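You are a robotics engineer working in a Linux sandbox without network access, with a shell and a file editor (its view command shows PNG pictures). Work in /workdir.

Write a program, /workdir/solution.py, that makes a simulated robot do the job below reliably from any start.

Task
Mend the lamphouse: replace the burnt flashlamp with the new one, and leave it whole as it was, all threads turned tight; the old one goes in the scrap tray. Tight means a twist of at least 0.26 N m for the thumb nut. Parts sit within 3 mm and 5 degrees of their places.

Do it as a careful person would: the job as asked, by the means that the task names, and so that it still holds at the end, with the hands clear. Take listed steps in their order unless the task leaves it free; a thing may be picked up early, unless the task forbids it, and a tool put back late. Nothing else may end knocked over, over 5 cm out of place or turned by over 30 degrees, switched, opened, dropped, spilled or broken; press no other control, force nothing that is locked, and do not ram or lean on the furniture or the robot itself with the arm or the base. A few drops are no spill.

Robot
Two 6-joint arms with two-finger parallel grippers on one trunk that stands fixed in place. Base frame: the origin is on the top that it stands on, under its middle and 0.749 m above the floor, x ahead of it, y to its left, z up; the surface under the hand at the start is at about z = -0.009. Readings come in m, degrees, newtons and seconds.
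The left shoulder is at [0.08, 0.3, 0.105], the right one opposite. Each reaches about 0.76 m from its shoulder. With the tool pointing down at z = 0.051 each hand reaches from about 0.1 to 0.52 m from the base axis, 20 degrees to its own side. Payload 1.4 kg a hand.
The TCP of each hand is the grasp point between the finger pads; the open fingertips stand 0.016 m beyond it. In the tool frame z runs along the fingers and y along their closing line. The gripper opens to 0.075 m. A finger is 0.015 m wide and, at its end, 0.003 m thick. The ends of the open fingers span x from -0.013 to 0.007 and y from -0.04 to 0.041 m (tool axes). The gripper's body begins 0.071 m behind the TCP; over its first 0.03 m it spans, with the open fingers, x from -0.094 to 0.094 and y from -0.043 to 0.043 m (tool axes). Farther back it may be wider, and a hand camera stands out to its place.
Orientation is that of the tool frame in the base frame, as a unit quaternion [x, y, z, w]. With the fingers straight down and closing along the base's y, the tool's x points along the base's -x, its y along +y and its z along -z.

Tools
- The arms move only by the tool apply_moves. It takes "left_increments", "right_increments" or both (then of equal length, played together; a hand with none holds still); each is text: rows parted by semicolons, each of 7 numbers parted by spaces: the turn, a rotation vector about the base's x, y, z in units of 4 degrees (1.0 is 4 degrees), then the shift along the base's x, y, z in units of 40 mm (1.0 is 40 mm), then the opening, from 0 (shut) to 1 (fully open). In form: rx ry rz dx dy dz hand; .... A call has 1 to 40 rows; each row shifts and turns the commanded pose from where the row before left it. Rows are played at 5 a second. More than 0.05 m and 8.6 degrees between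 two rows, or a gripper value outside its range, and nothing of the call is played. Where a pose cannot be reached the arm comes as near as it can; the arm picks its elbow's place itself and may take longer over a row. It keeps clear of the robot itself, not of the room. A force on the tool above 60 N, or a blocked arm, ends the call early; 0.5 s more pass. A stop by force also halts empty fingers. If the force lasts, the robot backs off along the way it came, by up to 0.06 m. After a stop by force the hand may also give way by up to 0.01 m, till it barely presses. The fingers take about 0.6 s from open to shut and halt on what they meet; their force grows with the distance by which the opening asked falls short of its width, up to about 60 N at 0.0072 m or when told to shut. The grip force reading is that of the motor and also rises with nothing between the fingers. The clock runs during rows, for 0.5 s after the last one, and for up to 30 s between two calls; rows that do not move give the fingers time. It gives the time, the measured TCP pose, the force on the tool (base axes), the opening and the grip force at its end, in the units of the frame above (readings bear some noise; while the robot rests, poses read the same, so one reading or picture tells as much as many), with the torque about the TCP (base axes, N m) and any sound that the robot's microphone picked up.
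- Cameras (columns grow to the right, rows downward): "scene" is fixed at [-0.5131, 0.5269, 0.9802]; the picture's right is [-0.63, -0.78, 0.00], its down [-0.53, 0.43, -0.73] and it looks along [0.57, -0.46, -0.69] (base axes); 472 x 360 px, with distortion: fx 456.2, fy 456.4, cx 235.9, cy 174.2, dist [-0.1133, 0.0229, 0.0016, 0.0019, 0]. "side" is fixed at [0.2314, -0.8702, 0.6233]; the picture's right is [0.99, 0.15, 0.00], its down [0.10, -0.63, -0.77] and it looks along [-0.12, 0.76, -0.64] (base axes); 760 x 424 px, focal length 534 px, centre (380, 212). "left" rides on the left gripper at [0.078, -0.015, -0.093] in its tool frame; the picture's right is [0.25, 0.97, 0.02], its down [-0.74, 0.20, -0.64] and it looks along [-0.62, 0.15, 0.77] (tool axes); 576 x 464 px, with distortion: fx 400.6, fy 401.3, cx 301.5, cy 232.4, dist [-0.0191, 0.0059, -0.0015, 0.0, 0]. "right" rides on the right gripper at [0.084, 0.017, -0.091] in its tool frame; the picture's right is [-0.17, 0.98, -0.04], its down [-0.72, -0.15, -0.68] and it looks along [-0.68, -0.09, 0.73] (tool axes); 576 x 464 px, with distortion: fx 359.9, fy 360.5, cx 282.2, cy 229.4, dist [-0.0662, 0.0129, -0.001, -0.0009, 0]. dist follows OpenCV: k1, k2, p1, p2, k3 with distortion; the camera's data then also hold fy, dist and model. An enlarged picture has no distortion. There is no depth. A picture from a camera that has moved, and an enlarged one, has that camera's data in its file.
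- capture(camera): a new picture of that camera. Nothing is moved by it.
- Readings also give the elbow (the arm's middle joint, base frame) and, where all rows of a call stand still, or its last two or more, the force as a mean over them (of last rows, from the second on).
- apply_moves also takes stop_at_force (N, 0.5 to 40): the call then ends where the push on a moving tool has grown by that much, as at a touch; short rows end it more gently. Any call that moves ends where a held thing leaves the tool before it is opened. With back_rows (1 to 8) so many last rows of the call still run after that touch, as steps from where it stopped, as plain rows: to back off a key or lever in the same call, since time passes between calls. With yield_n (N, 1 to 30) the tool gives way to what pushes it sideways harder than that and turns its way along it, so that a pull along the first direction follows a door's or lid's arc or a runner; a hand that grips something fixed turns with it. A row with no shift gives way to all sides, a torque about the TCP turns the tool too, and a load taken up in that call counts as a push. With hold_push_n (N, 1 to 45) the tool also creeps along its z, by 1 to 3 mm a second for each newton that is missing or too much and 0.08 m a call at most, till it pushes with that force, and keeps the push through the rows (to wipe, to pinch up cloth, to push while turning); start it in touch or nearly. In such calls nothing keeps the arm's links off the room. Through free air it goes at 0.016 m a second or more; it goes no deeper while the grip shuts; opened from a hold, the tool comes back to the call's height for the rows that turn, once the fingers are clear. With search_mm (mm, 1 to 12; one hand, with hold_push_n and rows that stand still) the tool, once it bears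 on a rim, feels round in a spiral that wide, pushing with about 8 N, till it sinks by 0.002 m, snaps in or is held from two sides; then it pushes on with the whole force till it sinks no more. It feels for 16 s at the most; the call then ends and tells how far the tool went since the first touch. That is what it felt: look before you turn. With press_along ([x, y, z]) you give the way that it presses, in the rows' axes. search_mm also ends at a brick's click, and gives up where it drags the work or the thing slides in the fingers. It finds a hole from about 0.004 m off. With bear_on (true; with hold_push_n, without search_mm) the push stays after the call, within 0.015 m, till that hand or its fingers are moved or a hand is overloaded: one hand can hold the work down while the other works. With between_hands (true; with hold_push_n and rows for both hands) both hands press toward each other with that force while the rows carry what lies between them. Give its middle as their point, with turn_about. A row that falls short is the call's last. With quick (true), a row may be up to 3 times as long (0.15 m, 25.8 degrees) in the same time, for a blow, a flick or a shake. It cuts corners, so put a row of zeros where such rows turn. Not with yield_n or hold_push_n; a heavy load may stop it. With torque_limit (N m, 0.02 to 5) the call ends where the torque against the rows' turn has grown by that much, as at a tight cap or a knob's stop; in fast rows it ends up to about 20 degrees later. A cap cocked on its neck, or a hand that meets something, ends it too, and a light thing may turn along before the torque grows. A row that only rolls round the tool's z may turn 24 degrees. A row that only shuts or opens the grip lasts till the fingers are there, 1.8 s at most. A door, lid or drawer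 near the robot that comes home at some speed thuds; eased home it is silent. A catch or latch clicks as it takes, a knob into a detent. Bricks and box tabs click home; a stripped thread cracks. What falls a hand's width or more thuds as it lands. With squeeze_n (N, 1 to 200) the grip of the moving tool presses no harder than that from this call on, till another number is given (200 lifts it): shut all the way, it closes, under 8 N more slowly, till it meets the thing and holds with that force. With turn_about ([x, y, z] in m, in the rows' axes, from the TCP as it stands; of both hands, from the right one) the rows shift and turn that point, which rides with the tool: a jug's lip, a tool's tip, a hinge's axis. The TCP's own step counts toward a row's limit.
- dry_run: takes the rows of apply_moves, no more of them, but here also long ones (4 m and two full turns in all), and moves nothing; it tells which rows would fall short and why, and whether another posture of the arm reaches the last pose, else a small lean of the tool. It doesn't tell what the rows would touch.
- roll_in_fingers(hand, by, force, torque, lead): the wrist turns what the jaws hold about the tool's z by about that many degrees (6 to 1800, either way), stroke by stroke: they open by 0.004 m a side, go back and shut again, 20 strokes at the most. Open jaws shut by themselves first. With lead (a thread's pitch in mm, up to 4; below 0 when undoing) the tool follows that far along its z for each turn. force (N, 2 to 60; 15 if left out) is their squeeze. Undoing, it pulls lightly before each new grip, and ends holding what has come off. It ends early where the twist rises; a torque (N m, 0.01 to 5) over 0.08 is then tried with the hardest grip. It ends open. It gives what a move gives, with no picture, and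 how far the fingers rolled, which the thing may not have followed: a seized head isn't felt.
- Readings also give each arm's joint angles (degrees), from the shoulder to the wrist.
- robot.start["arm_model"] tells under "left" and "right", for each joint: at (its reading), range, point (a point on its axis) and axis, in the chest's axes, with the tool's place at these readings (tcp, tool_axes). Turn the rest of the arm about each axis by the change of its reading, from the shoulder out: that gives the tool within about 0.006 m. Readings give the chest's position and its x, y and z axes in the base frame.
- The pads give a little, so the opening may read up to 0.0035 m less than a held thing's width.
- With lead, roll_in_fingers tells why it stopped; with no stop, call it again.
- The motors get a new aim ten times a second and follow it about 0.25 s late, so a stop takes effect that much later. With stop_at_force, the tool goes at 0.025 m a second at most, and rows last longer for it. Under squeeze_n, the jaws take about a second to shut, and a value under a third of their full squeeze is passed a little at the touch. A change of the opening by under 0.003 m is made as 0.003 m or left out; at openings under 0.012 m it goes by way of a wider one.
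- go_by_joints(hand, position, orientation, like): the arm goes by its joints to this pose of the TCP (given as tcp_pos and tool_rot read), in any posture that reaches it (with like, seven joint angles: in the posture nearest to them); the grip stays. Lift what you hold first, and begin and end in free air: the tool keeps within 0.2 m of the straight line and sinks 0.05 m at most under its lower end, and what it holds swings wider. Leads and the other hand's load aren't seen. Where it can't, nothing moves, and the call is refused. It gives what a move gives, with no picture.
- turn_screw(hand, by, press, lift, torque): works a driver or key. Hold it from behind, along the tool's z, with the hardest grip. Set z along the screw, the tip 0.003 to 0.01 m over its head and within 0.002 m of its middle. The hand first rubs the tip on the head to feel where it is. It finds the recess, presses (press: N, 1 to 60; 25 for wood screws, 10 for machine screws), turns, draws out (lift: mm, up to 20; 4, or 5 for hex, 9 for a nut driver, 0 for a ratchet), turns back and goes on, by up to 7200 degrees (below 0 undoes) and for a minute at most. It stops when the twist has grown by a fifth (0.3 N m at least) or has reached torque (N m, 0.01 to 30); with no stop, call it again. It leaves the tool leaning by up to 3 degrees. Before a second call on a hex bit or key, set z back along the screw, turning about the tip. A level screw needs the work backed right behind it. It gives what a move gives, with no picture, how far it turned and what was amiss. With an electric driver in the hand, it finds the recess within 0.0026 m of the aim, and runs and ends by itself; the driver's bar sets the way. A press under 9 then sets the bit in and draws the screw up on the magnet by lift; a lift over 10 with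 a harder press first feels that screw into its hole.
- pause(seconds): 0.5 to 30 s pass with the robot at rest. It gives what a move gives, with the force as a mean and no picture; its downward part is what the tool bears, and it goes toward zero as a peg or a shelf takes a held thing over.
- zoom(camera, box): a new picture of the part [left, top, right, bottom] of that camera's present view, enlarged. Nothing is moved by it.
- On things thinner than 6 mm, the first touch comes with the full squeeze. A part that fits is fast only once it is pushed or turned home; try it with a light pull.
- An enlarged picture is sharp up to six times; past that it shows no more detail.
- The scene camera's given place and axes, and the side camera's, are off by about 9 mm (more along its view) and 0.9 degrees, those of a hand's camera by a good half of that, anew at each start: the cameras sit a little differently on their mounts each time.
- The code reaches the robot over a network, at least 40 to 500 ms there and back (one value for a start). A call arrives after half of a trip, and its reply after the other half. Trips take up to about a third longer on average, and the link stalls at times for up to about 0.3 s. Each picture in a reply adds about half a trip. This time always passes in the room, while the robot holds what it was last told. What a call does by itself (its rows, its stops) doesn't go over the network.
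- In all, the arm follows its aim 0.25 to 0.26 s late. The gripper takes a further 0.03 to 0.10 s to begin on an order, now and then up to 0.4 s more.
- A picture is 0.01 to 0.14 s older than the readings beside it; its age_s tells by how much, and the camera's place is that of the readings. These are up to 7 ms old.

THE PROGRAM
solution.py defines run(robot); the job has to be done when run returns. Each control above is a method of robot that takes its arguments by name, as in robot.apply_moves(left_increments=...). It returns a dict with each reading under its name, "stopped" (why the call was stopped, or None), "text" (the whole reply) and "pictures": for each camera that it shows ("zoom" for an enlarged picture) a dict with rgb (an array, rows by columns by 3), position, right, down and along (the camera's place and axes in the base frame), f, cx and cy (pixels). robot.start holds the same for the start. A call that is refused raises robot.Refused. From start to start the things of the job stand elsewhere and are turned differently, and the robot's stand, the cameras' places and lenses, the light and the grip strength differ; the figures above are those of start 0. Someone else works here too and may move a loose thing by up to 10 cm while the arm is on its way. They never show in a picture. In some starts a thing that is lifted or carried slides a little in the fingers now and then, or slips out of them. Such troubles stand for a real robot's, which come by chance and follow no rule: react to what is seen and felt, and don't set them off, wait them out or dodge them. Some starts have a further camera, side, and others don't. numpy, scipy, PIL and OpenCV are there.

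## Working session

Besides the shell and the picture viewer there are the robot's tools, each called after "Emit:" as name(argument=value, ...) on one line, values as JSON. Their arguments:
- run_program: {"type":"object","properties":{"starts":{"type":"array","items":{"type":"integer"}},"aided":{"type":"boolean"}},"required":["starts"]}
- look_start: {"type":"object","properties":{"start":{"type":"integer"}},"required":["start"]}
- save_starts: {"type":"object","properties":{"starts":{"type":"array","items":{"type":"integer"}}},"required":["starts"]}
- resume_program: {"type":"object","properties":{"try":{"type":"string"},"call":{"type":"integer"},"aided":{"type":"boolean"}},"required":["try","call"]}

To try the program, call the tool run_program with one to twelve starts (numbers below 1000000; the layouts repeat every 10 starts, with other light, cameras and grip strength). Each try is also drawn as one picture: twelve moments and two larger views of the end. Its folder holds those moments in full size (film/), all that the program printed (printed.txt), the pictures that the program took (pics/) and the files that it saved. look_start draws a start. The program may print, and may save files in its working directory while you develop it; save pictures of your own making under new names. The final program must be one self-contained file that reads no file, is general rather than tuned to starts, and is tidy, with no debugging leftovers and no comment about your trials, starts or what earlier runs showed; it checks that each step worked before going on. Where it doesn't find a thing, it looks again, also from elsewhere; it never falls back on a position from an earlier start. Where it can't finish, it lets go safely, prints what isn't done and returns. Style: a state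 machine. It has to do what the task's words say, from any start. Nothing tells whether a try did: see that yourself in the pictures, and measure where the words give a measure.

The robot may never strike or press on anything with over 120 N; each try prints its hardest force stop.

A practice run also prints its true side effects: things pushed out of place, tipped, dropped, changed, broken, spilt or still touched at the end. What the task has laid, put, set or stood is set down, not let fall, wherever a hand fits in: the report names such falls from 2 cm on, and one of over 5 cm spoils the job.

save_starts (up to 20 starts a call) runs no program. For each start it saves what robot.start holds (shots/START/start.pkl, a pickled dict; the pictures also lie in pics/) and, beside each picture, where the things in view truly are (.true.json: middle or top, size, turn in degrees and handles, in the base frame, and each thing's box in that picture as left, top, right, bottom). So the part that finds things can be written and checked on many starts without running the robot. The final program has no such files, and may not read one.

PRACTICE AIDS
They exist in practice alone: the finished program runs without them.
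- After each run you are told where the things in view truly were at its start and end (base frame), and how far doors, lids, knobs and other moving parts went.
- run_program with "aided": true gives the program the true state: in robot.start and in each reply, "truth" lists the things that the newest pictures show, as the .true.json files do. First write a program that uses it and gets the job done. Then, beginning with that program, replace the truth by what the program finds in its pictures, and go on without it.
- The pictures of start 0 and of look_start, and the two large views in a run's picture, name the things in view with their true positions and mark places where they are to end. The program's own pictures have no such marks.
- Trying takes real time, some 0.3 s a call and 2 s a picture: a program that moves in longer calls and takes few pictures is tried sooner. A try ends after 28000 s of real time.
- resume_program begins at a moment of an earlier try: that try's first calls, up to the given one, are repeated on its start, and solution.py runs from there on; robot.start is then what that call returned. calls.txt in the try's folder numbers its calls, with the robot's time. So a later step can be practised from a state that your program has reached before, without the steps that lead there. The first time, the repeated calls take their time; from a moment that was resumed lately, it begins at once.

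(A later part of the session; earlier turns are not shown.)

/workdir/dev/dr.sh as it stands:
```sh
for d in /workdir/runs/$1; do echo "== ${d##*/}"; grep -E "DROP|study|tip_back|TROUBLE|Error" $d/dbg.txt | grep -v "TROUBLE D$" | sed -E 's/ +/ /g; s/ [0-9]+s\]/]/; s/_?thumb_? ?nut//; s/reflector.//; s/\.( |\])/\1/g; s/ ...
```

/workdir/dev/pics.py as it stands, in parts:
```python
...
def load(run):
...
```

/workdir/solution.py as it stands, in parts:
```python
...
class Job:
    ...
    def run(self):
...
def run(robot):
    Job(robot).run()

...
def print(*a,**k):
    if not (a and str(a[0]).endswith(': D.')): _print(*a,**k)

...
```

```bash
mkdir -p /tmp/smoke; cd /tmp/smoke; cat > /workdir/dev/smoke.py <<'E'
import pickle,sys,types,os
os.chdir('/tmp/smoke')
m=types.ModuleType('solution'); sys.modules['solution']=m
exec(compile(open('/workdir/solution.py').read(),'solution.py','exec'),m.__dict__)
class Done(BaseException): pass
class R:
    class Refused(Exception): pass
    def __init__(s): s.start=pickle.load(open('/workdir/shots/1/start.pkl','rb')); s.n=0
    def __getattr__(s,name):
        if name.startswith('__'): raise AttributeError(name)
        def f(**k):
            s.n+=1
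            if s.n>9: raise Done
            return dict(s.start,stopped=None)
        return f
r=R()
try: m.run(r)
except Done: print('smoke ok after',r.n,'calls')
E
python3 /workdir/dev/smoke.py; head -5 /tmp/smoke/dbg.txt
```

```text
sim 0.0 calls 9 real 0 cpu 1
smoke ok after 10 calls
[1 0s] ! go_by_joints {'arm_model': {'left': {'at': [0.63, 4.32, 0.01, 99.61, 76.79, 89.46, 0.45], 'range': [[-148.0, 173.0], [-88.0, 118.0], [0.0, 0.0], [2.0, 175.0], [-88.0, 88.0], [2.0, 178.0], [-118.0, 118.0]], 'point': [[0.06, 0.3, -0.0409], [0.08
[2 0s] ! capture {'arm_model': {'left': {'at': [0.63, 4.32, 0.01, 99.61, 76.79, 89.46, 0.45], 'range': [[-148.0, 173.0], [-88.0, 118.0], [0.0, 0.0], [2.0, 175.0], [-88.0, 88.0], [2.0, 178.0], [-118.0, 118.0]], 'point': [[0.06, 0.3, -0.0409], [0.08
[3 0s] ! go_by_joints {'arm_model': {'left': {'at': [0.63, 4.32, 0.01, 99.61, 76.79, 89.46, 0.45], 'range': [[-148.0, 173.0], [-88.0, 118.0], [0.0, 0.0], [2.0, 175.0], [-88.0, 88.0], [2.0, 178.0], [-118.0, 118.0]], 'point': [[0.06, 0.3, -0.0409], [0.08
[4 0s] ! capture {'arm_model': {'left': {'at': [0.63, 4.32, 0.01, 99.61, 76.79, 89.46, 0.45], 'range': [[-148.0, 173.0], [-88.0, 118.0], [0.0, 0.0], [2.0, 175.0], [-88.0, 88.0], [2.0, 178.0], [-118.0, 118.0]], 'point': [[0.06, 0.3, -0.0409], [0.08
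[5 0s] ! capture {'arm_model': {'left': {'at': [0.63, 4.32, 0.01, 99.61, 76.79, 89.46, 0.45], 'range': [[-148.0, 173.0], [-88.0, 118.0], [0.0, 0.0], [2.0, 175.0], [-88.0, 88.0], [2.0, 178.0], [-118.0, 118.0]], 'point': [[0.06, 0.3, -0.0409], [0.08
```

Emit:
run_program(starts=[40,41,42,43,45,46,47,48,49,61], aided=true)

```text
start 40: the program ran to its end; ended at 2497 s after 1817 calls; force stops 0; side effects: none; picture: runs/025_start40/film.png
truly, at the start (base frame, m): lamphouse body middle [0.197, -0.145, 0.033], turned -71.0 degrees; new flashlamp middle [0.114, 0.125, 0.012], turned 58.0 degrees; reflector hood middle [0.197, -0.145, 0.04], turned -71.0 degrees; clamp plate middle [0.197, -0.145, 0.064], turned -71.0 degrees; thumb nut middle [0.169, -0.062, 0.073], turned 103.0 degrees; thumb nut middle [0.226, -0.227, 0.072], turned -31.0 degrees; scrap top [0.269, -0.371, -0.005], turned -78.0 degrees; scrap tray middle [0.269, -0.371, 0.005], turned -78.0 degrees; leaflet middle [0.379, -0.069, 0.124], turned -81.0 degrees; leaflet middle [0.567, 0.015, 0.124], turned 99.0 degrees; lamp cradle middle [0.114, 0.125, 0.001], turned -122.0 degrees; white flat box left lid wing middle [0.705, 0.168, -0.007], turned to 0.0 degrees (shut 90.0, open 0.0); cage parts tray middle [0.528, 0.611, 0.008], turned -81.0 degrees; white flat box lid flap middle [0.782, 0.275, -0.007], turned to 0.0 degrees (shut 90.0, open 0.0); white flat box left back ear middle [0.711, 0.062, -0.007], turned to 0.0 degrees (shut 90.0, open 0.0); white flat box lid middle [0.796, 0.179, -0.007], turned to 0.0 degrees (shut 90.0, open 0.0)
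truly, at the end (base frame, m): 
truly, parts that move: white flat box left lid wing turns from 90 (shut) to 0 (open) degrees: 0 at the start, 0 to 0 on the way, 0 at the end; white flat box lid flap turns from 90 (shut) to 0 (open) degrees: 0 at the start, 0 to 0 on the way, 0 at the end; white flat box left back ear turns from 90 (shut) to 0 (open) degrees: 0 at the start, 0 to 0 on the way, 0 at the end; white flat box lid turns from 90 (shut) to 0 (open) degrees: 0 at the start, 0 to 0 on the way, 0 at the end
While trying to fit the reflector hood: the reflector hood doesn't go into its place.
While trying to fit the reflector hood: the reflector hood doesn't go into its place.
While trying to fit the reflector hood: the reflector hood doesn't go into its place.
While trying to fit the reflector hood: the reflector hood doesn't go into its place.
Not done: fit the reflector hood; fit the clamp plate; screw on the first thumb nut; screw on the second thumb nut; draw the second thumb nut snug; tighten the first thumb nut; tighten the second thumb nut; try both thumb nuts again; look the work over.
sim 2496.9 calls 1817 real 3374 cpu 178

start 41: the program ran to its end; ended at 1249 s after 817 calls; force stops 0; side effects: none; picture: runs/025_start41/film.png
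truly, at the start (base frame, m): lamphouse body middle [0.182, 0.236, 0.028], turned -112.0 degrees; new flashlamp middle [0.244, 0.429, 0.009], turned 28.0 degrees; reflector hood middle [0.182, 0.236, 0.035], turned -112.0 degrees; clamp plate middle [0.182, 0.236, 0.057], turned -112.0 degrees; thumb nut middle [0.211, 0.309, 0.063], turned -112.0 degrees; thumb nut middle [0.152, 0.163, 0.064], turned 12.0 degrees; scrap top [0.163, -0.085, -0.006], turned -101.0 degrees; leaflet middle [0.378, 0.164, 0.123], turned -102.0 degrees; lamp cradle middle [0.244, 0.428, 0.0], turned -152.0 degrees; leaflet middle [0.584, 0.177, 0.123], turned 78.0 degrees; white tray middle [0.669, -0.435, 0.004], turned 78.0 degrees; scrap tray middle [0.163, -0.085, 0.004], turned -101.0 degrees; grating case middle [0.742, -0.183, 0.004], turned 161.0 degrees; yellow coax plug middle [0.04, -0.433, -0.002], turned -102.0 degrees; white flat box left front ear middle [0.69, -0.039, -0.008], turned to -0.0 degrees (shut 90.0, open 0.0); white flat box inner wall middle [0.778, -0.117, -0.008], turned to 0.0 degrees (shut 90.0, open 0.0)
truly, at the end (base frame, m): lamphouse body middle [0.182, 0.236, 0.028], turned -112.0 degrees; new flashlamp middle [0.182, 0.237, 0.035], turned 68.0 degrees; reflector hood middle [0.182, 0.236, 0.035], turned -112.0 degrees; clamp plate middle [0.182, 0.236, 0.056], turned -112.0 degrees; thumb nut middle [0.25, 0.078, 0.002], turned 88.0 degrees; thumb nut middle [0.089, -0.062, 0.0], turned -115.0 degrees; burnt flashlamp middle [0.161, -0.085, 0.0], turned 79.0 degrees; scrap top [0.16, -0.084, -0.006], turned -102.0 degrees; lamp cradle middle [0.244, 0.429, 0.0], turned -152.0 degrees; yellow coax plug middle [0.04, -0.433, -0.002], turned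 -102.0 degrees; yellow coax plug middle [0.029, -0.483, -0.002], turned -102.0 degrees; yellow coax lead middle [-0.067, -0.437, -0.007]; leaflet middle [0.378, 0.164, 0.123], turned -102.0 degrees; scrap tray middle [0.16, -0.084, 0.004], turned -102.0 degrees
truly, parts that move: white flat box left front ear turns from 90 (shut) to 0 (open) degrees: -0 at the start, -0 to -0 on the way, -0 at the end; white flat box inner wall turns from 90 (shut) to 0 (open) degrees: 0 at the start, 0 to 0 on the way, 0 at the end; white flat box left side turns from 90 (shut) to 0 (open) degrees: -0 at the start, -0 to -0 on the way, -0 at the end; white flat box left lid wing turns from 90 (shut) to 0 (open) degrees: 0 at the start, 0 to 0 on the way, 0 at the end
While trying to screw on the first thumb nut: no hand can stand the first thumb nut up.
While trying to screw on the first thumb nut: no hand can stand the first thumb nut up.
While trying to screw on the first thumb nut: no hand can stand the first thumb nut up.
While trying to screw on the first thumb nut: no hand can stand the first thumb nut up.
While trying to screw on the first thumb nut: no hand can stand the first thumb nut up.
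Not done: screw on the first thumb nut; screw on the second thumb nut; draw the second thumb nut snug; tighten the first thumb nut; tighten the second thumb nut; try both thumb nuts again; look the work over.
sim 1248.9 calls 817 real 1541 cpu 127

start 42: the program ran to its end; ended at 1777 s after 1141 calls; force stops 0; side effects: none; picture: runs/025_start42/film.png
truly, at the start (base frame, m): lamphouse body middle [0.153, 0.0, 0.036], turned -82.0 degrees; new flashlamp middle [0.186, 0.252, 0.015], turned 129.0 degrees; reflector hood middle [0.153, 0.0, 0.044], turned -82.0 degrees; clamp plate middle [0.153, 0.0, 0.068], turned -82.0 degrees; thumb nut middle [0.14, 0.089, 0.078], turned -164.0 degrees; thumb nut middle [0.166, -0.088, 0.077], turned 45.0 degrees; scrap top [0.239, -0.321, -0.002], turned -78.0 degrees; lamp cradle middle [0.187, 0.252, 0.004], turned -51.0 degrees; scrap tray middle [0.239, -0.321, 0.007], turned -78.0 degrees; leaflet middle [0.353, -0.034, 0.127], turned -81.0 degrees; leaflet middle [0.541, 0.052, 0.127], turned 99.0 degrees; cage parts tray middle [0.443, 0.607, 0.012], turned -112.0 degrees; white flat box left lid wing middle [0.677, 0.206, -0.005], turned to 0.0 degrees (shut 90.0, open 0.0)
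truly, at the end (base frame, m): 
truly, parts that move: white flat box left lid wing turns from 90 (shut) to 0 (open) degrees: 0 at the start, 0 to 0 on the way, 0 at the end
While trying to get ready again: the reflector hood is nowhere to be seen.
While trying to get ready again: the reflector hood is nowhere to be seen.
While trying to get ready again: the reflector hood is nowhere to be seen.
While trying to get ready again: the reflector hood is nowhere to be seen.
While trying to free the hands: the reflector hood is nowhere to be seen.
While trying to free the hands: the reflector hood is nowhere to be seen.
Not done: lift off the reflector hood; lay the burnt flashlamp in the scrap tray; fit the new flashlamp; fit the reflector hood; fit the clamp plate; screw on the first thumb nut; screw on the second thumb nut; draw the second thumb nut snug; tighten the first thumb nut; tighten the second thumb nut; try both thumb nuts again; look the work over.
sim 1777.1 calls 1141 real 1883 cpu 221

start 43: the program ran to its end; ended at 1126 s after 771 calls; force stops 0; side effects: none; picture: runs/025_start43/film.png
truly, at the start (base frame, m): lamphouse body middle [0.16, 0.123, 0.04], turned -100.0 degrees; new flashlamp middle [0.212, 0.374, 0.018], turned 72.0 degrees; reflector hood middle [0.16, 0.123, 0.048], turned -100.0 degrees; clamp plate middle [0.16, 0.123, 0.073], turned -100.0 degrees; thumb nut middle [0.175, 0.213, 0.082], turned 171.0 degrees; thumb nut middle [0.145, 0.033, 0.08], turned -100.0 degrees; scrap top [0.18, -0.135, 0.0], turned -96.0 degrees; lamp cradle middle [0.213, 0.374, 0.007], turned -108.0 degrees; leaflet middle [0.389, 0.102, 0.129], turned -101.0 degrees; scrap tray middle [0.18, -0.135, 0.01], turned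 -96.0 degrees; leaflet middle [0.595, 0.117, 0.129], turned 79.0 degrees; white flat box left front ear middle [0.703, -0.098, -0.002], turned to -0.0 degrees (shut 90.0, open 0.0); white tray middle [0.67, -0.544, 0.011], turned 52.0 degrees; grating case middle [0.774, -0.256, 0.011], turned -160.0 degrees; yellow coax plug middle [0.057, -0.498, 0.003], turned -101.0 degrees; white flat box inner wall middle [0.792, -0.174, -0.002], turned to 0.0 degrees (shut 90.0, open 0.0)
truly, at the end (base frame, m): lamphouse body middle [0.16, 0.122, 0.04], turned -100.0 degrees; new flashlamp middle [0.161, 0.121, 0.048], turned -100.0 degrees; reflector hood middle [0.161, 0.123, 0.048], turned 80.0 degrees; clamp plate middle [0.161, 0.121, 0.073], turned -100.0 degrees; thumb nut middle [0.094, 0.148, 0.01], turned -164.0 degrees; thumb nut middle [0.087, -0.062, 0.005], turned -149.0 degrees; burnt flashlamp middle [0.18, -0.135, 0.007], turned -97.0 degrees; scrap top [0.179, -0.133, 0.0], turned -97.0 degrees; yellow coax plug middle [0.057, -0.498, 0.003], turned -101.0 degrees; lamp cradle middle [0.213, 0.374, 0.007], turned -108.0 degrees; yellow coax plug middle [0.047, -0.549, 0.003], turned -101.0 degrees; yellow coax lead middle [-0.05, -0.503, -0.001]; scrap tray middle [0.179, -0.133, 0.01], turned -97.0 degrees; leaflet middle [0.389, 0.102, 0.129], turned -101.0 degrees
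truly, parts that move: white flat box left front ear turns from 90 (shut) to 0 (open) degrees: -0 at the start, -0 to -0 on the way, -0 at the end; white flat box inner wall turns from 90 (shut) to 0 (open) degrees: 0 at the start, 0 to 0 on the way, 0 at the end
While trying to fit the reflector hood: the left hand was stopped: stopped in row 5 (left hand): the held thing left the tool; the commanded pose is now the measured one.
While trying to screw on the first thumb nut: no hand can stand the first thumb nut up.
While trying to screw on the first thumb nut: no hand can stand the first thumb nut up.
While trying to screw on the first thumb nut: no hand can stand the first thumb nut up.
While trying to screw on the first thumb nut: no hand can stand the first thumb nut up.
While trying to screw on the first thumb nut: no hand can stand the first thumb nut up.
Not done: screw on the first thumb nut; screw on the second thumb nut; draw the second thumb nut snug; tighten the first thumb nut; tighten the second thumb nut; try both thumb nuts again; look the work over.
sim 1126.1 calls 771 real 1417 cpu 123

start 45: the program ran to its end; ended at 848 s after 567 calls; force stops 0; side effects: none; picture: runs/025_start45/film.png
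truly, at the start (base frame, m): lamphouse body middle [0.186, 0.088, 0.034], turned -91.0 degrees; new flashlamp middle [0.187, 0.361, 0.015], turned 99.0 degrees; reflector hood middle [0.186, 0.088, 0.041], turned -91.0 degrees; clamp plate middle [0.186, 0.089, 0.063], turned -91.0 degrees; thumb nut middle [0.188, 0.169, 0.069], turned -91.0 degrees; thumb nut middle [0.185, 0.008, 0.07], turned 151.0 degrees; scrap top [0.206, -0.189, 0.0], turned -92.0 degrees; lamp cradle middle [0.187, 0.361, 0.005], turned -81.0 degrees; scrap tray middle [0.206, -0.189, 0.01], turned -92.0 degrees; leaflet middle [0.378, 0.084, 0.128], turned -92.0 degrees; leaflet middle [0.579, 0.13, 0.128], turned 88.0 degrees; yellow coax plug middle [0.144, -0.561, 0.003], turned -92.0 degrees; white tray middle [0.765, -0.458, 0.011], turned 88.0 degrees; yellow coax plug middle [0.142, -0.613, 0.003], turned -92.0 degrees
truly, at the end (base frame, m): lamphouse body middle [0.186, 0.089, 0.034], turned -92.0 degrees; new flashlamp middle [0.185, 0.089, 0.041], turned -92.0 degrees; reflector hood middle [0.353, -0.207, 0.012], turned -155.0 degrees; clamp plate middle [0.357, 0.383, 0.004], turned 8.0 degrees; thumb nut middle [0.17, 0.214, 0.006], turned -131.0 degrees; thumb nut middle [0.086, -0.03, 0.003], turned -10.0 degrees; burnt flashlamp middle [0.208, -0.189, 0.006], turned -92.0 degrees; scrap top [0.205, -0.189, 0.0], turned -92.0 degrees; yellow coax plug middle [0.144, -0.561, 0.003], turned -92.0 degrees; lamp cradle middle [0.187, 0.361, 0.005], turned -81.0 degrees; yellow coax plug middle [0.142, -0.613, 0.003], turned -92.0 degrees; yellow coax lead middle [0.04, -0.583, -0.002]; scrap tray middle [0.205, -0.189, 0.01], turned -92.0 degrees; leaflet middle [0.378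, 0.084, 0.128], turned -92.0 degrees
truly, parts that move: white flat box left front ear turns from 90 (shut) to 0 (open) degrees: -0 at the start, -0 to -0 on the way, -0 at the end; white flat box left lid wing turns from 90 (shut) to 0 (open) degrees: 0 at the start, 0 to 0 on the way, 0 at the end
While trying to fit the reflector hood: no hand can stand the reflector hood up.
While trying to fit the reflector hood: no hand can stand the reflector hood up.
While trying to fit the reflector hood: no hand can stand the reflector hood up.
While trying to fit the reflector hood: no hand can stand the reflector hood up.
Not done: fit the reflector hood; fit the clamp plate; screw on the first thumb nut; screw on the second thumb nut; draw the second thumb nut snug; tighten the first thumb nut; tighten the second thumb nut; try both thumb nuts again; look the work over.
sim 848.3 calls 567 real 1100 cpu 135

start 46: the program ran to its end; ended at 1149 s after 876 calls; force stops 0; side effects: none; picture: runs/025_start46/film.png
truly, at the start (base frame, m): lamphouse body middle [0.231, 0.127, 0.038], turned -105.0 degrees; new flashlamp middle [0.25, 0.413, 0.016], turned 79.0 degrees; reflector hood middle [0.231, 0.127, 0.046], turned -105.0 degrees; clamp plate middle [0.231, 0.127, 0.071], turned -105.0 degrees; thumb nut middle [0.254, 0.215, 0.078], turned -105.0 degrees; thumb nut middle [0.208, 0.039, 0.079], turned -126.0 degrees; scrap top [0.189, -0.157, -0.001], turned -94.0 degrees; lamp cradle middle [0.251, 0.412, 0.006], turned -101.0 degrees; leaflet middle [0.395, 0.089, 0.127], turned -101.0 degrees; scrap tray middle [0.189, -0.157, 0.009], turned -94.0 degrees; leaflet middle [0.6, 0.105, 0.127], turned 79.0 degrees; white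 flat box left front ear middle [0.71, -0.109, -0.004], turned to -0.0 degrees (shut 90.0, open 0.0); grating case middle [0.783, -0.252, 0.008], turned 172.0 degrees; yellow coax plug middle [0.067, -0.513, 0.002], turned -101.0 degrees; white tray middle [0.742, -0.517, 0.011], turned 112.0 degrees; white flat box inner wall middle [0.799, -0.185, -0.004], turned to 0.0 degrees (shut 90.0, open 0.0)
truly, at the end (base frame, m): lamphouse body middle [0.231, 0.127, 0.038], turned -104.0 degrees; new flashlamp middle [0.231, 0.127, 0.046], turned -104.0 degrees; reflector hood middle [0.231, 0.126, 0.046], turned 76.0 degrees; clamp plate middle [0.231, 0.127, 0.071], turned -105.0 degrees; thumb nut middle [0.254, 0.215, 0.08], turned 72.0 degrees; thumb nut middle [0.068, 0.16, 0.003], turned 31.0 degrees; burnt flashlamp middle [0.183, -0.152, 0.005], turned -98.0 degrees; scrap top [0.173, -0.151, -0.001], turned -98.0 degrees; yellow coax plug middle [0.067, -0.513, 0.002], turned -101.0 degrees; lamp cradle middle [0.25, 0.413, 0.006], turned -101.0 degrees; yellow coax plug middle [0.057, -0.564, 0.002], turned -101.0 degrees; yellow coax lead middle [-0.04, -0.519, -0.003]; scrap tray middle [0.173, -0.151, 0.009], turned -98.0 degrees
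truly, parts that move: white flat box left front ear turns from 90 (shut) to 0 (open) degrees: -0 at the start, -0 to -0 on the way, -0 at the end; white flat box inner wall turns from 90 (shut) to 0 (open) degrees: 0 at the start, 0 to 0 on the way, 0 at the end; white flat box left lid wing turns from 90 (shut) to 0 (open) degrees: 0 at the start, 0 to 0 on the way, 0 at the end
While trying to screw on the second thumb nut: no hand can bring the second thumb nut there.
While trying to screw on the second thumb nut: no hand can bring the second thumb nut there.
While trying to screw on the second thumb nut: no hand can bring the second thumb nut there.
While trying to screw on the second thumb nut: no hand can bring the second thumb nut there.
While trying to screw on the second thumb nut: no hand can bring the second thumb nut there.
Not done: screw on the second thumb nut; draw the second thumb nut snug; tighten the first thumb nut; tighten the second thumb nut; try both thumb nuts again; look the work over.
sim 1149.0 calls 876 real 1498 cpu 149

start 47: the program ran to its end; ended at 2014 s after 1456 calls; force stops 0; side effects: none; picture: runs/025_start47/film.png
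truly, at the start (base frame, m): lamphouse body middle [0.135, 0.062, 0.032], turned -102.0 degrees; new flashlamp middle [0.196, 0.397, 0.011], turned 110.0 degrees; reflector hood middle [0.135, 0.062, 0.04], turned -102.0 degrees; clamp plate middle [0.135, 0.062, 0.064], turned -102.0 degrees; thumb nut middle [0.154, 0.147, 0.071], turned -102.0 degrees; thumb nut middle [0.116, -0.024, 0.072], turned 102.0 degrees; scrap top [0.207, -0.234, -0.005], turned -93.0 degrees; lamp cradle middle [0.196, 0.396, 0.001], turned -70.0 degrees; scrap tray middle [0.207, -0.234, 0.005], turned -93.0 degrees; leaflet middle [0.373, 0.061, 0.123], turned -91.0 degrees; leaflet middle [0.573, 0.112, 0.123], turned 89.0 degrees; white tray middle [0.773, -0.471, 0.007], turned 89.0 degrees; grating case middle [0.814, -0.25, 0.005], turned 125.0 degrees
truly, at the end (base frame, m): 
truly, parts that move: white flat box left front ear turns from 90 (shut) to 0 (open) degrees: -0 at the start, -0 to -0 on the way, -0 at the end
While trying to fit the reflector hood: the reflector hood doesn't go into its place.
While trying to fit the reflector hood: the reflector hood doesn't go into its place.
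While trying to fit the reflector hood: the right hand was stopped: stopped in row 4 (right hand): the held thing left the tool; the commanded pose is now the measured one.
While trying to fit the reflector hood: the reflector hood doesn't go into its place.
Not done: fit the reflector hood; fit the clamp plate; screw on the first thumb nut; screw on the second thumb nut; draw the second thumb nut snug; tighten the first thumb nut; tighten the second thumb nut; try both thumb nuts again; look the work over.
sim 2014.1 calls 1456 real 2708 cpu 172

start 48: the program ran to its end; ended at 1850 s after 1148 calls; force stops 0; side effects: none; picture: runs/025_start48/film.png
truly, at the start (base frame, m): lamphouse body middle [0.207, 0.04, 0.037], turned -103.0 degrees; new flashlamp middle [0.285, 0.358, 0.017], turned 132.0 degrees; reflector hood middle [0.207, 0.04, 0.044], turned -103.0 degrees; clamp plate middle [0.207, 0.04, 0.067], turned -103.0 degrees; thumb nut middle [0.226, 0.122, 0.076], turned 125.0 degrees; thumb nut middle [0.187, -0.042, 0.075], turned 174.0 degrees; scrap top [0.198, -0.227, 0.001], turned -91.0 degrees; lamp cradle middle [0.285, 0.358, 0.007], turned -48.0 degrees; scrap tray middle [0.198, -0.227, 0.011], turned -91.0 degrees; leaflet middle [0.381, 0.045, 0.13], turned -96.0 degrees; leaflet middle [0.584, 0.08, 0.13], turned 84.0 degrees; white flat box left front ear middle [0.713, -0.124, -0.002], turned to -0.0 degrees (shut 90.0, open 0.0); grating case middle [0.807, -0.316, 0.01], turned 129.0 degrees; yellow coax plug middle [0.109, -0.585, 0.004], turned -96.0 degrees; white flat box inner wall middle [0.809, -0.191, -0.002], turned to 0.0 degrees (shut 90.0, open 0.0); white flat box left side middle [0.724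, -0.017, -0.002], turned to -0.0 degrees (shut 90.0, open 0.0)
truly, at the end (base frame, m): lamphouse body middle [0.198, 0.002, 0.037], turned -104.0 degrees; new flashlamp middle [0.198, 0.002, 0.044], turned -104.0 degrees; reflector hood middle [0.198, 0.002, 0.044], turned -104.0 degrees; clamp plate middle [0.199, 0.002, 0.067], turned -104.0 degrees; thumb nut middle [0.054, 0.026, 0.005], turned -180.0 degrees; thumb nut middle [0.06, -0.161, 0.005], turned 84.0 degrees; burnt flashlamp middle [0.197, -0.227, 0.007], turned -90.0 degrees; scrap top [0.195, -0.227, 0.001], turned -91.0 degrees; yellow coax plug middle [0.109, -0.585, 0.004], turned -96.0 degrees; lamp cradle middle [0.282, 0.356, 0.007], turned -48.0 degrees; yellow coax plug middle [0.104, -0.636, 0.004], turned -96.0 degrees; yellow coax lead middle [0.003, -0.6, 0.0]; scrap tray middle [0.195, -0.227, 0.011], turned -91.0 degrees
truly, parts that move: white flat box left front ear turns from 90 (shut) to 0 (open) degrees: -0 at the start, -0 to -0 on the way, -0 at the end; white flat box inner wall turns from 90 (shut) to 0 (open) degrees: 0 at the start, 0 to 0 on the way, 0 at the end; white flat box left side turns from 90 (shut) to 0 (open) degrees: -0 at the start, -0 to -0 on the way, -0 at the end; white flat box wall top turns from 90 (shut) to 0 (open) degrees: -0 at the start, -0 to -0 on the way, -0 at the end
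While trying to fit the reflector hood: the aim has moved.
While trying to fit the reflector hood: the reflector hood doesn't go into its place.
While trying to screw on the first thumb nut: no hand can stand the first thumb nut up.
While trying to screw on the first thumb nut: no hand can stand the first thumb nut up.
While trying to screw on the first thumb nut: no hand can stand the first thumb nut up.
While trying to screw on the first thumb nut: no hand can stand the first thumb nut up.
While trying to screw on the first thumb nut: no hand can stand the first thumb nut up.
Not done: screw on the first thumb nut; screw on the second thumb nut; draw the second thumb nut snug; tighten the first thumb nut; tighten the second thumb nut; try both thumb nuts again; look the work over.
sim 1849.7 calls 1148 real 2597 cpu 141

start 49: the program ran to its end; ended at 1034 s after 617 calls; force stops 1, the hardest at 72 N; side effects: none; picture: runs/025_start49/film.png
truly, at the start (base frame, m): lamphouse body middle [0.236, 0.177, 0.037], turned -107.0 degrees; new flashlamp middle [0.23, 0.421, 0.015], turned 56.0 degrees; reflector hood middle [0.236, 0.177, 0.045], turned -107.0 degrees; clamp plate middle [0.236, 0.177, 0.07], turned -107.0 degrees; thumb nut middle [0.262, 0.264, 0.078], turned 35.0 degrees; thumb nut middle [0.209, 0.09, 0.078], turned 35.0 degrees; scrap top [0.168, -0.105, -0.002], turned -105.0 degrees; lamp cradle middle [0.23, 0.421, 0.005], turned -124.0 degrees; leaflet middle [0.395, 0.125, 0.127], turned -105.0 degrees; scrap tray middle [0.168, -0.105, 0.007], turned -105.0 degrees; white tray middle [0.627, -0.511, 0.008], turned 103.0 degrees; leaflet middle [0.601, 0.127, 0.127], turned 75.0 degrees; grating case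 middle [0.732, -0.283, 0.008], turned 138.0 degrees; white flat box left front ear middle [0.696, -0.094, -0.005], turned to -0.0 degrees (shut 90.0, open 0.0); yellow coax plug middle [0.027, -0.455, 0.001], turned -105.0 degrees; white flat box inner wall middle [0.78, -0.175, -0.005], turned to 0.0 degrees (shut 90.0, open 0.0)
truly, at the end (base frame, m): lamphouse body middle [0.236, 0.177, 0.037], turned -107.0 degrees; new flashlamp middle [0.23, 0.421, 0.015], turned 56.0 degrees; reflector hood middle [0.236, 0.177, 0.045], turned -107.0 degrees; clamp plate middle [0.236, 0.177, 0.07], turned -107.0 degrees; thumb nut middle [0.108, 0.325, 0.007], turned -169.0 degrees; thumb nut middle [0.007, 0.199, 0.007], turned -35.0 degrees; scrap top [0.168, -0.105, -0.002], turned -105.0 degrees; lamp cradle middle [0.23, 0.421, 0.005], turned -124.0 degrees; yellow coax plug middle [0.014, -0.505, 0.001], turned -105.0 degrees; yellow coax plug middle [0.027, -0.455, 0.001], turned -105.0 degrees; yellow coax lead middle [-0.08, -0.453, -0.003]; leaflet middle [0.395, 0.125, 0.127], turned -105.0 degrees
truly, parts that move: white flat box left front ear turns from 90 (shut) to 0 (open) degrees: -0 at the start, -0 to -0 on the way, -0 at the end; white flat box inner wall turns from 90 (shut) to 0 (open) degrees: 0 at the start, 0 to 0 on the way, 0 at the end; white flat box wall top turns from 90 (shut) to 0 (open) degrees: -0 at the start, -0 to -0 on the way, -0 at the end; white flat box front wall turns from 90 (shut) to 0 (open) degrees: -0 at the start, -0 to -0 on the way, -0 at the end
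While trying to get ready again: the right hand was stopped: stopped in row 14 (right hand): the arm was blocked (hand on something outside); the commanded pose is now the measured one.
While trying to get ready again: the right hand was stopped: stopped in row 14 (right hand): the arm was blocked (hand on something outside); the commanded pose is now the measured one.
While trying to get ready again: the right hand was stopped: stopped in row 7 (right hand): the force on the tool passed its limit at 72 N (the readings are from after the stop); the commanded pose is now the measured one.
While trying to lift off the clamp plate: the right hand would meet the robot itself.
While trying to lift off the clamp plate: the right hand would meet the robot itself.
While trying to lift off the clamp plate: the right hand would meet the robot itself.
While trying to lift off the clamp plate: the right hand would meet the robot itself.
While trying to lift off the clamp plate: the right hand would meet the robot itself.
While trying to take the hands away: the right hand would meet the robot itself.
While trying to take the hands away: the right hand would meet the robot itself.
Not done: lift off the clamp plate; lift off the reflector hood; lay the burnt flashlamp in the scrap tray; fit the new flashlamp; fit the reflector hood; fit the clamp plate; screw on the first thumb nut; screw on the second thumb nut; draw the second thumb nut snug; tighten the first thumb nut; tighten the second thumb nut; try both thumb nuts again; look the work over.
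sim 1032.8 calls 617 real 1285 cpu 235

start 61: the program ran to its end; ended at 1393 s after 904 calls; force stops 0; side effects: wj nut2 on the floor; picture: runs/025_start61/film.png
truly, at the start (base frame, m): lamphouse body middle [0.182, 0.236, 0.028], turned -112.0 degrees; new flashlamp middle [0.244, 0.429, 0.009], turned 28.0 degrees; reflector hood middle [0.182, 0.236, 0.035], turned -112.0 degrees; clamp plate middle [0.182, 0.236, 0.056], turned -112.0 degrees; thumb nut middle [0.211, 0.309, 0.063], turned -112.0 degrees; thumb nut middle [0.152, 0.163, 0.064], turned 12.0 degrees; scrap top [0.163, -0.085, -0.006], turned -101.0 degrees; leaflet middle [0.378, 0.164, 0.123], turned -102.0 degrees; lamp cradle middle [0.244, 0.428, 0.0], turned -152.0 degrees; leaflet middle [0.584, 0.177, 0.123], turned 78.0 degrees; white tray middle [0.669, -0.435, 0.004], turned 78.0 degrees; scrap tray middle [0.163, -0.085, 0.004], turned -101.0 degrees; grating case middle [0.742, -0.183, 0.004], turned 161.0 degrees; yellow coax plug middle [0.04, -0.433, -0.002], turned -102.0 degrees; white flat box left front ear middle [0.69, -0.039, -0.008], turned to -0.0 degrees (shut 90.0, open 0.0); yellow coax plug middle [0.029, -0.483, -0.002], turned -102.0 degrees
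truly, at the end (base frame, m): lamphouse body middle [0.182, 0.236, 0.028], turned -112.0 degrees; new flashlamp middle [0.182, 0.237, 0.035], turned 68.0 degrees; reflector hood middle [0.182, 0.237, 0.035], turned -112.0 degrees; clamp plate middle [0.182, 0.237, 0.056], turned 68.0 degrees; thumb nut middle [0.118, 0.129, 0.0], turned -10.0 degrees; burnt flashlamp middle [0.163, -0.085, 0.0], turned 78.0 degrees; scrap top [0.163, -0.085, -0.006], turned -101.0 degrees; lamp cradle middle [0.244, 0.428, 0.0], turned -152.0 degrees; yellow coax plug middle [0.04, -0.433, -0.002], turned -102.0 degrees; yellow coax plug middle [0.029, -0.483, -0.002], turned -102.0 degrees; yellow coax lead middle [-0.067, -0.437, -0.007]; leaflet middle [0.378, 0.164, 0.123], turned -102.0 degrees; scrap tray middle [0.163, -0.085, 0.004], turned -101.0 degrees
truly, parts that move: white flat box left front ear turns from 90 (shut) to 0 (open) degrees: -0 at the start, -0 to -0 on the way, -0 at the end; white flat box left lid wing turns from 90 (shut) to 0 (open) degrees: 0 at the start, 0 to 0 on the way, 0 at the end
While trying to get ready again: there is no free way for the left hand.
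While trying to screw on the first thumb nut: no hand can stand the first thumb nut up.
While trying to screw on the first thumb nut: no hand can stand the first thumb nut up.
While trying to screw on the first thumb nut: no hand can stand the first thumb nut up.
While trying to screw on the first thumb nut: no hand can stand the first thumb nut up.
Not done: screw on the first thumb nut; screw on the second thumb nut; draw the second thumb nut snug; tighten the first thumb nut; tighten the second thumb nut; try both thumb nuts again; look the work over.
sim 1392.7 calls 904 real 1687 cpu 185
```

```bash
cd /workdir; cp builds/final_v1.py solution.py; bash dev/dr.sh '025*' | cut -c1-1700
```

```text
== 025_start40
[147] DROP second  [177 232 90];[166] study R second -> False tilt 90 TRUE tilt 90 d [35 -65 1];[186] study L second -> True tilt 90 TRUE tilt 90 d [0 0 1];[252] DROP first  [217 10 94];[271] study R first -> False tilt 90 TRUE tilt 90 d [-54 51 -0];[283] study R first -> False tilt 41 TRUE tilt 90 d [-48 28 -3];[306] study R first -> True tilt 90 TRUE tilt 90 d [-5 -3 -1];[358] DROP hood [268 240 99];[377] study R hood -> False tilt -90 TRUE tilt 180 d [-35 -47 2];[397] study L hood -> True tilt 0 TRUE tilt 180 d [-1 0 -2];[529] DROP hood [301 261 97];[547] study L hood -> False tilt 180 at [307 292 4];[559] study L hood -> True tilt 180 at [286 263 4];[560] tip_back hood;[607] study L hood -> True tilt 0 at [294 237 4];[893] TROUBLE the hood doesn't go into its place;[1173] TROUBLE the hood doesn't go into its place;[1501] TROUBLE the hood doesn't go into its place;[1796] TROUBLE the hood doesn't go into its place;
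== 025_start41
[47] study L lamp_cradle -> True tilt 0 TRUE tilt 0 d [-11 -2 0];[159] DROP second  [54 129 95];[177] study L second -> False tilt 0 TRUE tilt 40 d [-35 189 1];[197] study R second -> True tilt 41 TRUE tilt 40 d [-7 0 4];[339] DROP first  [61 121 94];[357] study L first -> False tilt 0 TRUE tilt 40 d [-25 180 1];[374] study L first -> True tilt 90 TRUE tilt 90 d [-6 -4 5];[428] DROP hood [285 -167 100];[446] study L hood -> True tilt 0 TRUE tilt 0 d [-7 -6 3];[560] DROP hood [275 -161 100];[579] study R hood -> False tilt 90 TRUE tilt 90 d [-15 21 4];[591] study R hood -> False tilt 0 TRUE tilt 90 d [-37 31 1];[608] study R hood -> True tilt -90 TRUE tilt 90 d [-19 -5 3];[608] tip_back hood;[658] study R hood -> True tilt 0 TRUE tilt 0 d [-13 -7 3];[751] DROP clamp plate [411 477 97];[762] study L clamp_plate -> True tilt 0 TRUE tilt 0 d [-7 -7 3];[803] tip_back first;[803] TROUBLE no hand can stand the first  up;[806] tip_back first;[806] TROUBLE no hand can stand the first  up;[808] tip_back first;[808] TROUBLE no hand can stand the first  up;[810] tip_back first;[810] TROUBLE no hand can stand the first  up;[812] tip_back first;[812] TROUBLE no hand can stand the first  up;
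== 025_start42
[31] study L lamphouse -> True tilt 0 TRUE tilt 0 d [10 4 3];[60] study L lamp_cradle -> True tilt 0 TRUE tilt 0 d [3 -1 3];[203] DROP second  [201 -174 101];[222] study R second -> False tilt 90 TRUE tilt 90 d [-32 -16 5];[234] study R second -> False tilt 90 TRUE tilt 90 d [-30 -22 5];[251] study R second -> True tilt 90 TRUE tilt 90 d [-2 -3 5];[313] DROP first  [60 142 101];[331] study L first -> False tilt 41 at [57 141 9];[348] study L first -> True tilt 180 at [76 61 7];[402] DROP hood [311 359 106];[420] study L hood -> False tilt -90 at [312 378 15];[432] study L hood -> False tilt 180 at [316 361 12];[449] study L hood -> False tilt -90 at [479 264 15];[466] study L hood -> False tilt 0 at [461 417 12];[490] study R hood -> False tilt 90 at [550 -230 15];[510] study L hood -> False tilt -90 at [283 352 15];[527] study L hood -> False tilt 180 at [404 368 12];[542] TROUBLE the hood is nowhere to be seen;[567] study L hood -> False tilt 90 at [286 351 15];[584] study L hood -> False tilt 90 at [457 417 15];[608] study R hood -> False tilt -90 at [499 -316 15];[641] study R hood -> False tilt 180 at [551 -229 12];[657] TROUBLE the hood is nowhere to be seen;[679] study L hood -> False tilt 0 at [274 339 12];[708] study R hood -> False tilt 180 at [551 -229 12];[741] study R hood -> False tilt -90 at [502 -326 15];[766] study L hood -> False tilt 180 at [405 356 12];[766] TROUBLE the hood is nowhere to be seen;[791] study L hood -> False tilt 90 at [285 351 15];[820] study R hood -> False tilt -90 at [508 -330 15];[837] study R hood -> False tilt 180 at [554 -330 12];[857] study L hood -> False tilt 0 at [406 372 12];[877] study R hood -> False tilt -90 at [496 -325
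== 025_start43
[47] study L lamp_cradle -> True tilt 0 TRUE tilt 0 d [7 1 1];[195] DROP second  [103 -112 99];[213] study L second -> False tilt 41 TRUE tilt 180 d [13 -50 3];[233] study R second -> True tilt 180 TRUE tilt 180 d [12 2 1];[294] DROP first  [69 113 99];[312] study L first -> False tilt 0 TRUE tilt 90 d [-23 -38 -4];[329] study L first -> True tilt 90 TRUE tilt 90 d [10 -0 3];[383] DROP hood [283 316 104];[401] study L hood -> False tilt 90 TRUE tilt 90 d [4 3 0];[413] study L hood -> True tilt -90 TRUE tilt 90 d [6 3 1];[489] tip_back hood;[509] DROP hood [297 293 102];[527] study L hood -> False tilt 180 TRUE tilt 90 d [6 32 -2];[539] study L hood -> True tilt -90 TRUE tilt 90 d [6 3 1];[540] tip_back hood;[556] TROUBLE the left hand was stopped: stopped in row 5 (left hand): the held thing left;[571] study L hood -> False tilt -90 TRUE tilt 90 d [-1 10 1];[583] study L hood -> True tilt -90 TRUE tilt 90 d [5 3 1];[584] tip_back hood;[632] study L hood -> True tilt 0 TRUE tilt 0 d [7 2 2];[699] DROP clamp plate [402 432 102];[710] study L clamp_plate -> True tilt 0 TRUE tilt 0 d [4 4 2];[757] tip_back first;[757] TROUBLE no hand can stand the first  up;[760] tip_back first;[760] TROUBLE no hand can stand the first  up;[762] tip_back first;[762] TROUBLE no hand can stand the first  up;[764] tip_back first;[764] TROUBLE no hand can stand the first  up;[766] tip_back first;[766] TROUBLE no hand can stand the first  up;
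== 025_start45
[195] DROP second  [103 -70 95];[213] study L second -> False tilt 90 TRUE tilt 180 d [15 -43 5];[234] study R second -> True tilt 180 TRUE tilt 180 d [-4 1 0];[298] DROP first  [227 249 98];[316] study L first -> False tilt 0 TRUE tilt 40 d [58 28 -3];[328] study L first -> False tilt 0 TRUE tilt 40 d [55 33 -3];[345] study L first -> True tilt 41 TRUE tilt 40 d [-10 1 -0];[401] DROP hood [77 95 104];[419] study L hood -> False tilt -90 TRUE tilt 0 d [-27 -15 3];[436] study L hood -> True tilt 0 TRUE tilt 0 d [-8 0 0];[537] DROP hood [353 -216 100];[556] study R hood -> True tilt 90 TRUE tilt 90 d [-5 4 1];[556] tip_back hood;[556] TROUBLE no hand can stand the hood up;[558] tip_back hood;[558] TROUBLE no hand can stand the hood up;[560] tip_back hood;[560] TROUBLE no hand can stand the hood up;[562] tip_back hood;[562] TROUBLE no hand can stand the hood up;
== 025_start46
[159] DROP second  [103 121 97];[177] study L second -> False tilt 41 TRUE tilt 180 d [34 -38 2];[194] study L second -> True tilt 0 TRUE tilt 180 d [2 0 -1];[264] DROP first  [286 286 95];[282] study L first -> False tilt 41 TRUE tilt 180 d [-4 22 2];[299] study L first -> True tilt 180 TRUE tilt 180 d [0 1 -1];[352] DROP hood [285 -214 97];[370] study L hood -> True tilt 0 TRUE tilt 0 d [5 1 -2];[480] DROP hood [287 -217 99];[499] study R hood -> True tilt 0 TRUE tilt 0 d [2 -1 -2];[604] DROP clamp plate [414 399 98];[618] study L clamp_plate -> False tilt 0 TRUE tilt 0 d [1 4 -1];[623] study L clamp_plate -> True tilt 0 TRUE tilt 0 d [-0 -1 -2];[667] tip_back first;[717] study L first -> True tilt 90 TRUE tilt 90 d [-2 -0 -0];[717] tip_back first;[767] study L first -> True tilt 0 TRUE tilt 0 d [1 -1 -1];[863] TROUBLE no hand can bring the second  there;[865] TROUBLE no hand can bring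 the second  there;[867] TROUBLE no hand can bring the second  there;[869] TROUBLE no hand can bring the second  there;[871] TROUBLE no hand can bring the second  there;
== 025_start47
[176] DROP second  [99 -120 95];[194] study L second -> False tilt 41 TRUE tilt 180 d [-27 227 4];[215] study R second -> True tilt 180 TRUE tilt 180 d [-3 -3 2];[294] DROP first  [218 221 95];[312] study L first -> False tilt 90 TRUE tilt 0 d [73 34 8];[324] study L first -> False tilt 180 TRUE tilt 0 d [63 27 2];[341] study L first -> True tilt 0 TRUE tilt 0 d [4 3 2];[418] DROP hood [362 -251 100];[437] study R hood -> False tilt -90 TRUE tilt 90 d [11 22 2];[449] study R hood -> False tilt -90 TRUE tilt 90 d [13 27 2];[466] study R hood -> True tilt -90 TRUE tilt 90 d [-1 -1 2];[540] tip_back hood;[560] DROP hood [398 -263 100];[579] study R hood -> False tilt 180 at [348 -274 7];[591] study R hood -> True tilt 0 at [384 -269 7];[876] TROUBLE the hood doesn't go into its place;[1161] TROUBLE the hood doesn't go into its place;[1195] TROUBLE the right hand was stopped: stopped in row 4 (right hand): the held thing l;[1211] study R hood -> True tilt 0 at [346 -259 7];[1436] TROUBLE the hood doesn't go into its place;
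== 025_start48
[185] DROP second  [92 -100 99];[203] study L second -> False tilt 41 TRUE tilt 180 d [31 61 3];[223] study R second -> True tilt 0 TRUE tilt 180 d [-4 3 -1];[300] DROP first  [118 100 99];[318] study L first -> False tilt 90 TRUE tilt 180 d [62 72 5];[335] study L first -> True tilt 180 TRUE tilt 180 d [-5 5 -0];[409] DROP hood [352 -264 101];[428] study R hood -> True tilt 0 TRUE tilt 0 d [-4 3 -0];[535] study R hood -> True tilt 0 TRUE tilt 0 d [-4 4 1];[535] TROUBLE the aim has moved;[556] DROP hood [321 -266 99];[575] study R hood -> False tilt 180 TRUE tilt 0 d [-36 15 -0];[592] study R hood -> True tilt 0 TRUE tilt 0 d [-5 3 0];[991] TROUBLE the hood doesn't go into its place;[1070] DROP clamp plate [183 256 101];[1084] study L clamp_plate -> False tilt 0 TRUE tilt 0 d [18 25 0];[1089] study L clamp_plate -> True tilt 0 TRUE tilt 0 d [-7 7 1];[1134] tip_back first;[1134] TROUBLE no hand can stand the first  up;[1137] tip_back first;[1137] TROUBLE no hand can stand the first  up;[1139] tip_back first;[1139] TROUBLE no hand can stand the first  up;[1141] tip_back first;[1141] TROUBLE no hand can stand the first  up;[1143] tip_back first;[1143] TROUBLE no hand can stand the first  up;
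== 025_start49
[158] DROP second  [110 113 98];[176] study L second -> False tilt 90 TRUE tilt 90 d [103 -85 2];[193] study L second -> False tilt 90 TRUE tilt 90 d [-63 15 2];[210] study L second -> False tilt 41 TRUE tilt 90 d [121 57 -1];[234] study R second -> False tilt 41 TRUE tilt 0 d [250 -893 -72];[269] study L second -> True tilt 90 TRUE tilt 90 d [-10 -6 3];[327] DROP first  [162 298 99];[345] study L first -> False tilt 41 TRUE tilt 90 d [55 -27 -1];[363] study L first -> False tilt 90 TRUE tilt 90 d [-62 14 3];[380] study L first -> False tilt 90 TRUE tilt 90 d [61 9 3];[404] study R first -> False tilt 41 TRUE tilt 90 d [488 -802 -1];[406] TROUBLE the right hand was stopped: stopped in row 14 (right hand): the arm was bloc;[429] study L first -> False tilt 41 TRUE tilt 90 d [-52 38 -1];[452] study L first -> False tilt 41 TRUE tilt 90 d [60 312 -1];[476] study R first -> False tilt 41 TRUE tilt 90 d [501 -827 -1];[478] TROUBLE the right hand was stopped: stopped in row 14 (right hand): the arm was bloc;[502] study L first -> False tilt 41 TRUE tilt 90 d [-52 25 -1];[525] study L first -> False tilt 90 TRUE tilt 90 d [58 314 3];[549] study R first -> False tilt 90 TRUE tilt 90 d [356 -401 3];[572] study R first -> False tilt 41 TRUE tilt 90 d [436 -562 -1];[583] TROUBLE the right hand was stopped: stopped in row 7 (right hand): the force on the ;[589] TROUBLE the right hand would meet the robot itself;[594] TROUBLE the right hand would meet the robot itself;[599] TROUBLE the right hand would meet the robot itself;[604] TROUBLE the right hand would meet the robot itself;[609] TROUBLE the right hand would meet the robot itself;[614] TROUBLE the right hand would meet the robot
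== 025_start61
[52] study L lamp_cradle -> True tilt 0 TRUE tilt 0 d [-4 -9 -1];[166] DROP second  [99 95 92];[184] study L second -> False tilt 90 TRUE tilt 0 d [-87 -227 -60];[196] study L second -> False tilt 90 TRUE tilt 0 d [-114 -211 -60];[213] study L second -> False tilt 90 TRUE tilt 0 d [-187 -113 -60];[230] study L second -> False tilt 41 TRUE tilt 0 d [-302 -160 -63];[254] study R second -> False tilt 41 TRUE tilt 0 d [288 -888 -63];[262] TROUBLE there is no free way for the left hand;[400] DROP first  [123 74 92];[418] study L first -> False tilt 41 TRUE tilt 90 d [-111 -69 -2];[430] study L first -> False tilt 0 TRUE tilt 90 d [-119 -73 -5];[447] study L first -> True tilt 90 TRUE tilt 90 d [-11 -9 1];[504] DROP hood [143 73 92];[522] study L hood -> False tilt 180 TRUE tilt 90 d [23 -5 -4];[534] study L hood -> True tilt 90 TRUE tilt 90 d [-10 -8 -1];[597] tip_back hood;[636] DROP hood [281 -140 90];[655] study R hood -> False tilt 180 TRUE tilt 0 d [36 -13 -2];[667] study R hood -> False tilt 180 TRUE tilt 0 d [23 6 -2];[684] study R hood -> True tilt 0 TRUE tilt 0 d [-15 -6 -2];[752] DROP clamp plate [250 -162 91];[763] study L clamp_plate -> True tilt 0 TRUE tilt 0 d [-12 -5 -3];[836] tip_back first;[857] DROP first  [94 91 92];[875] study L first -> False tilt 90 TRUE tilt 40 d [-21 -39 4];[892] study L first -> True tilt 41 TRUE tilt 40 d [-7 -5 1];[893] tip_back first;[893] TROUBLE no hand can stand the first  up;[895] tip_back first;[895] TROUBLE no hand can stand the first  up;[897] tip_back first;[897] TROUBLE no hand can stand the first  up;[899] tip_back first;[899] TROUBLE no hand can stand the first  up;
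```

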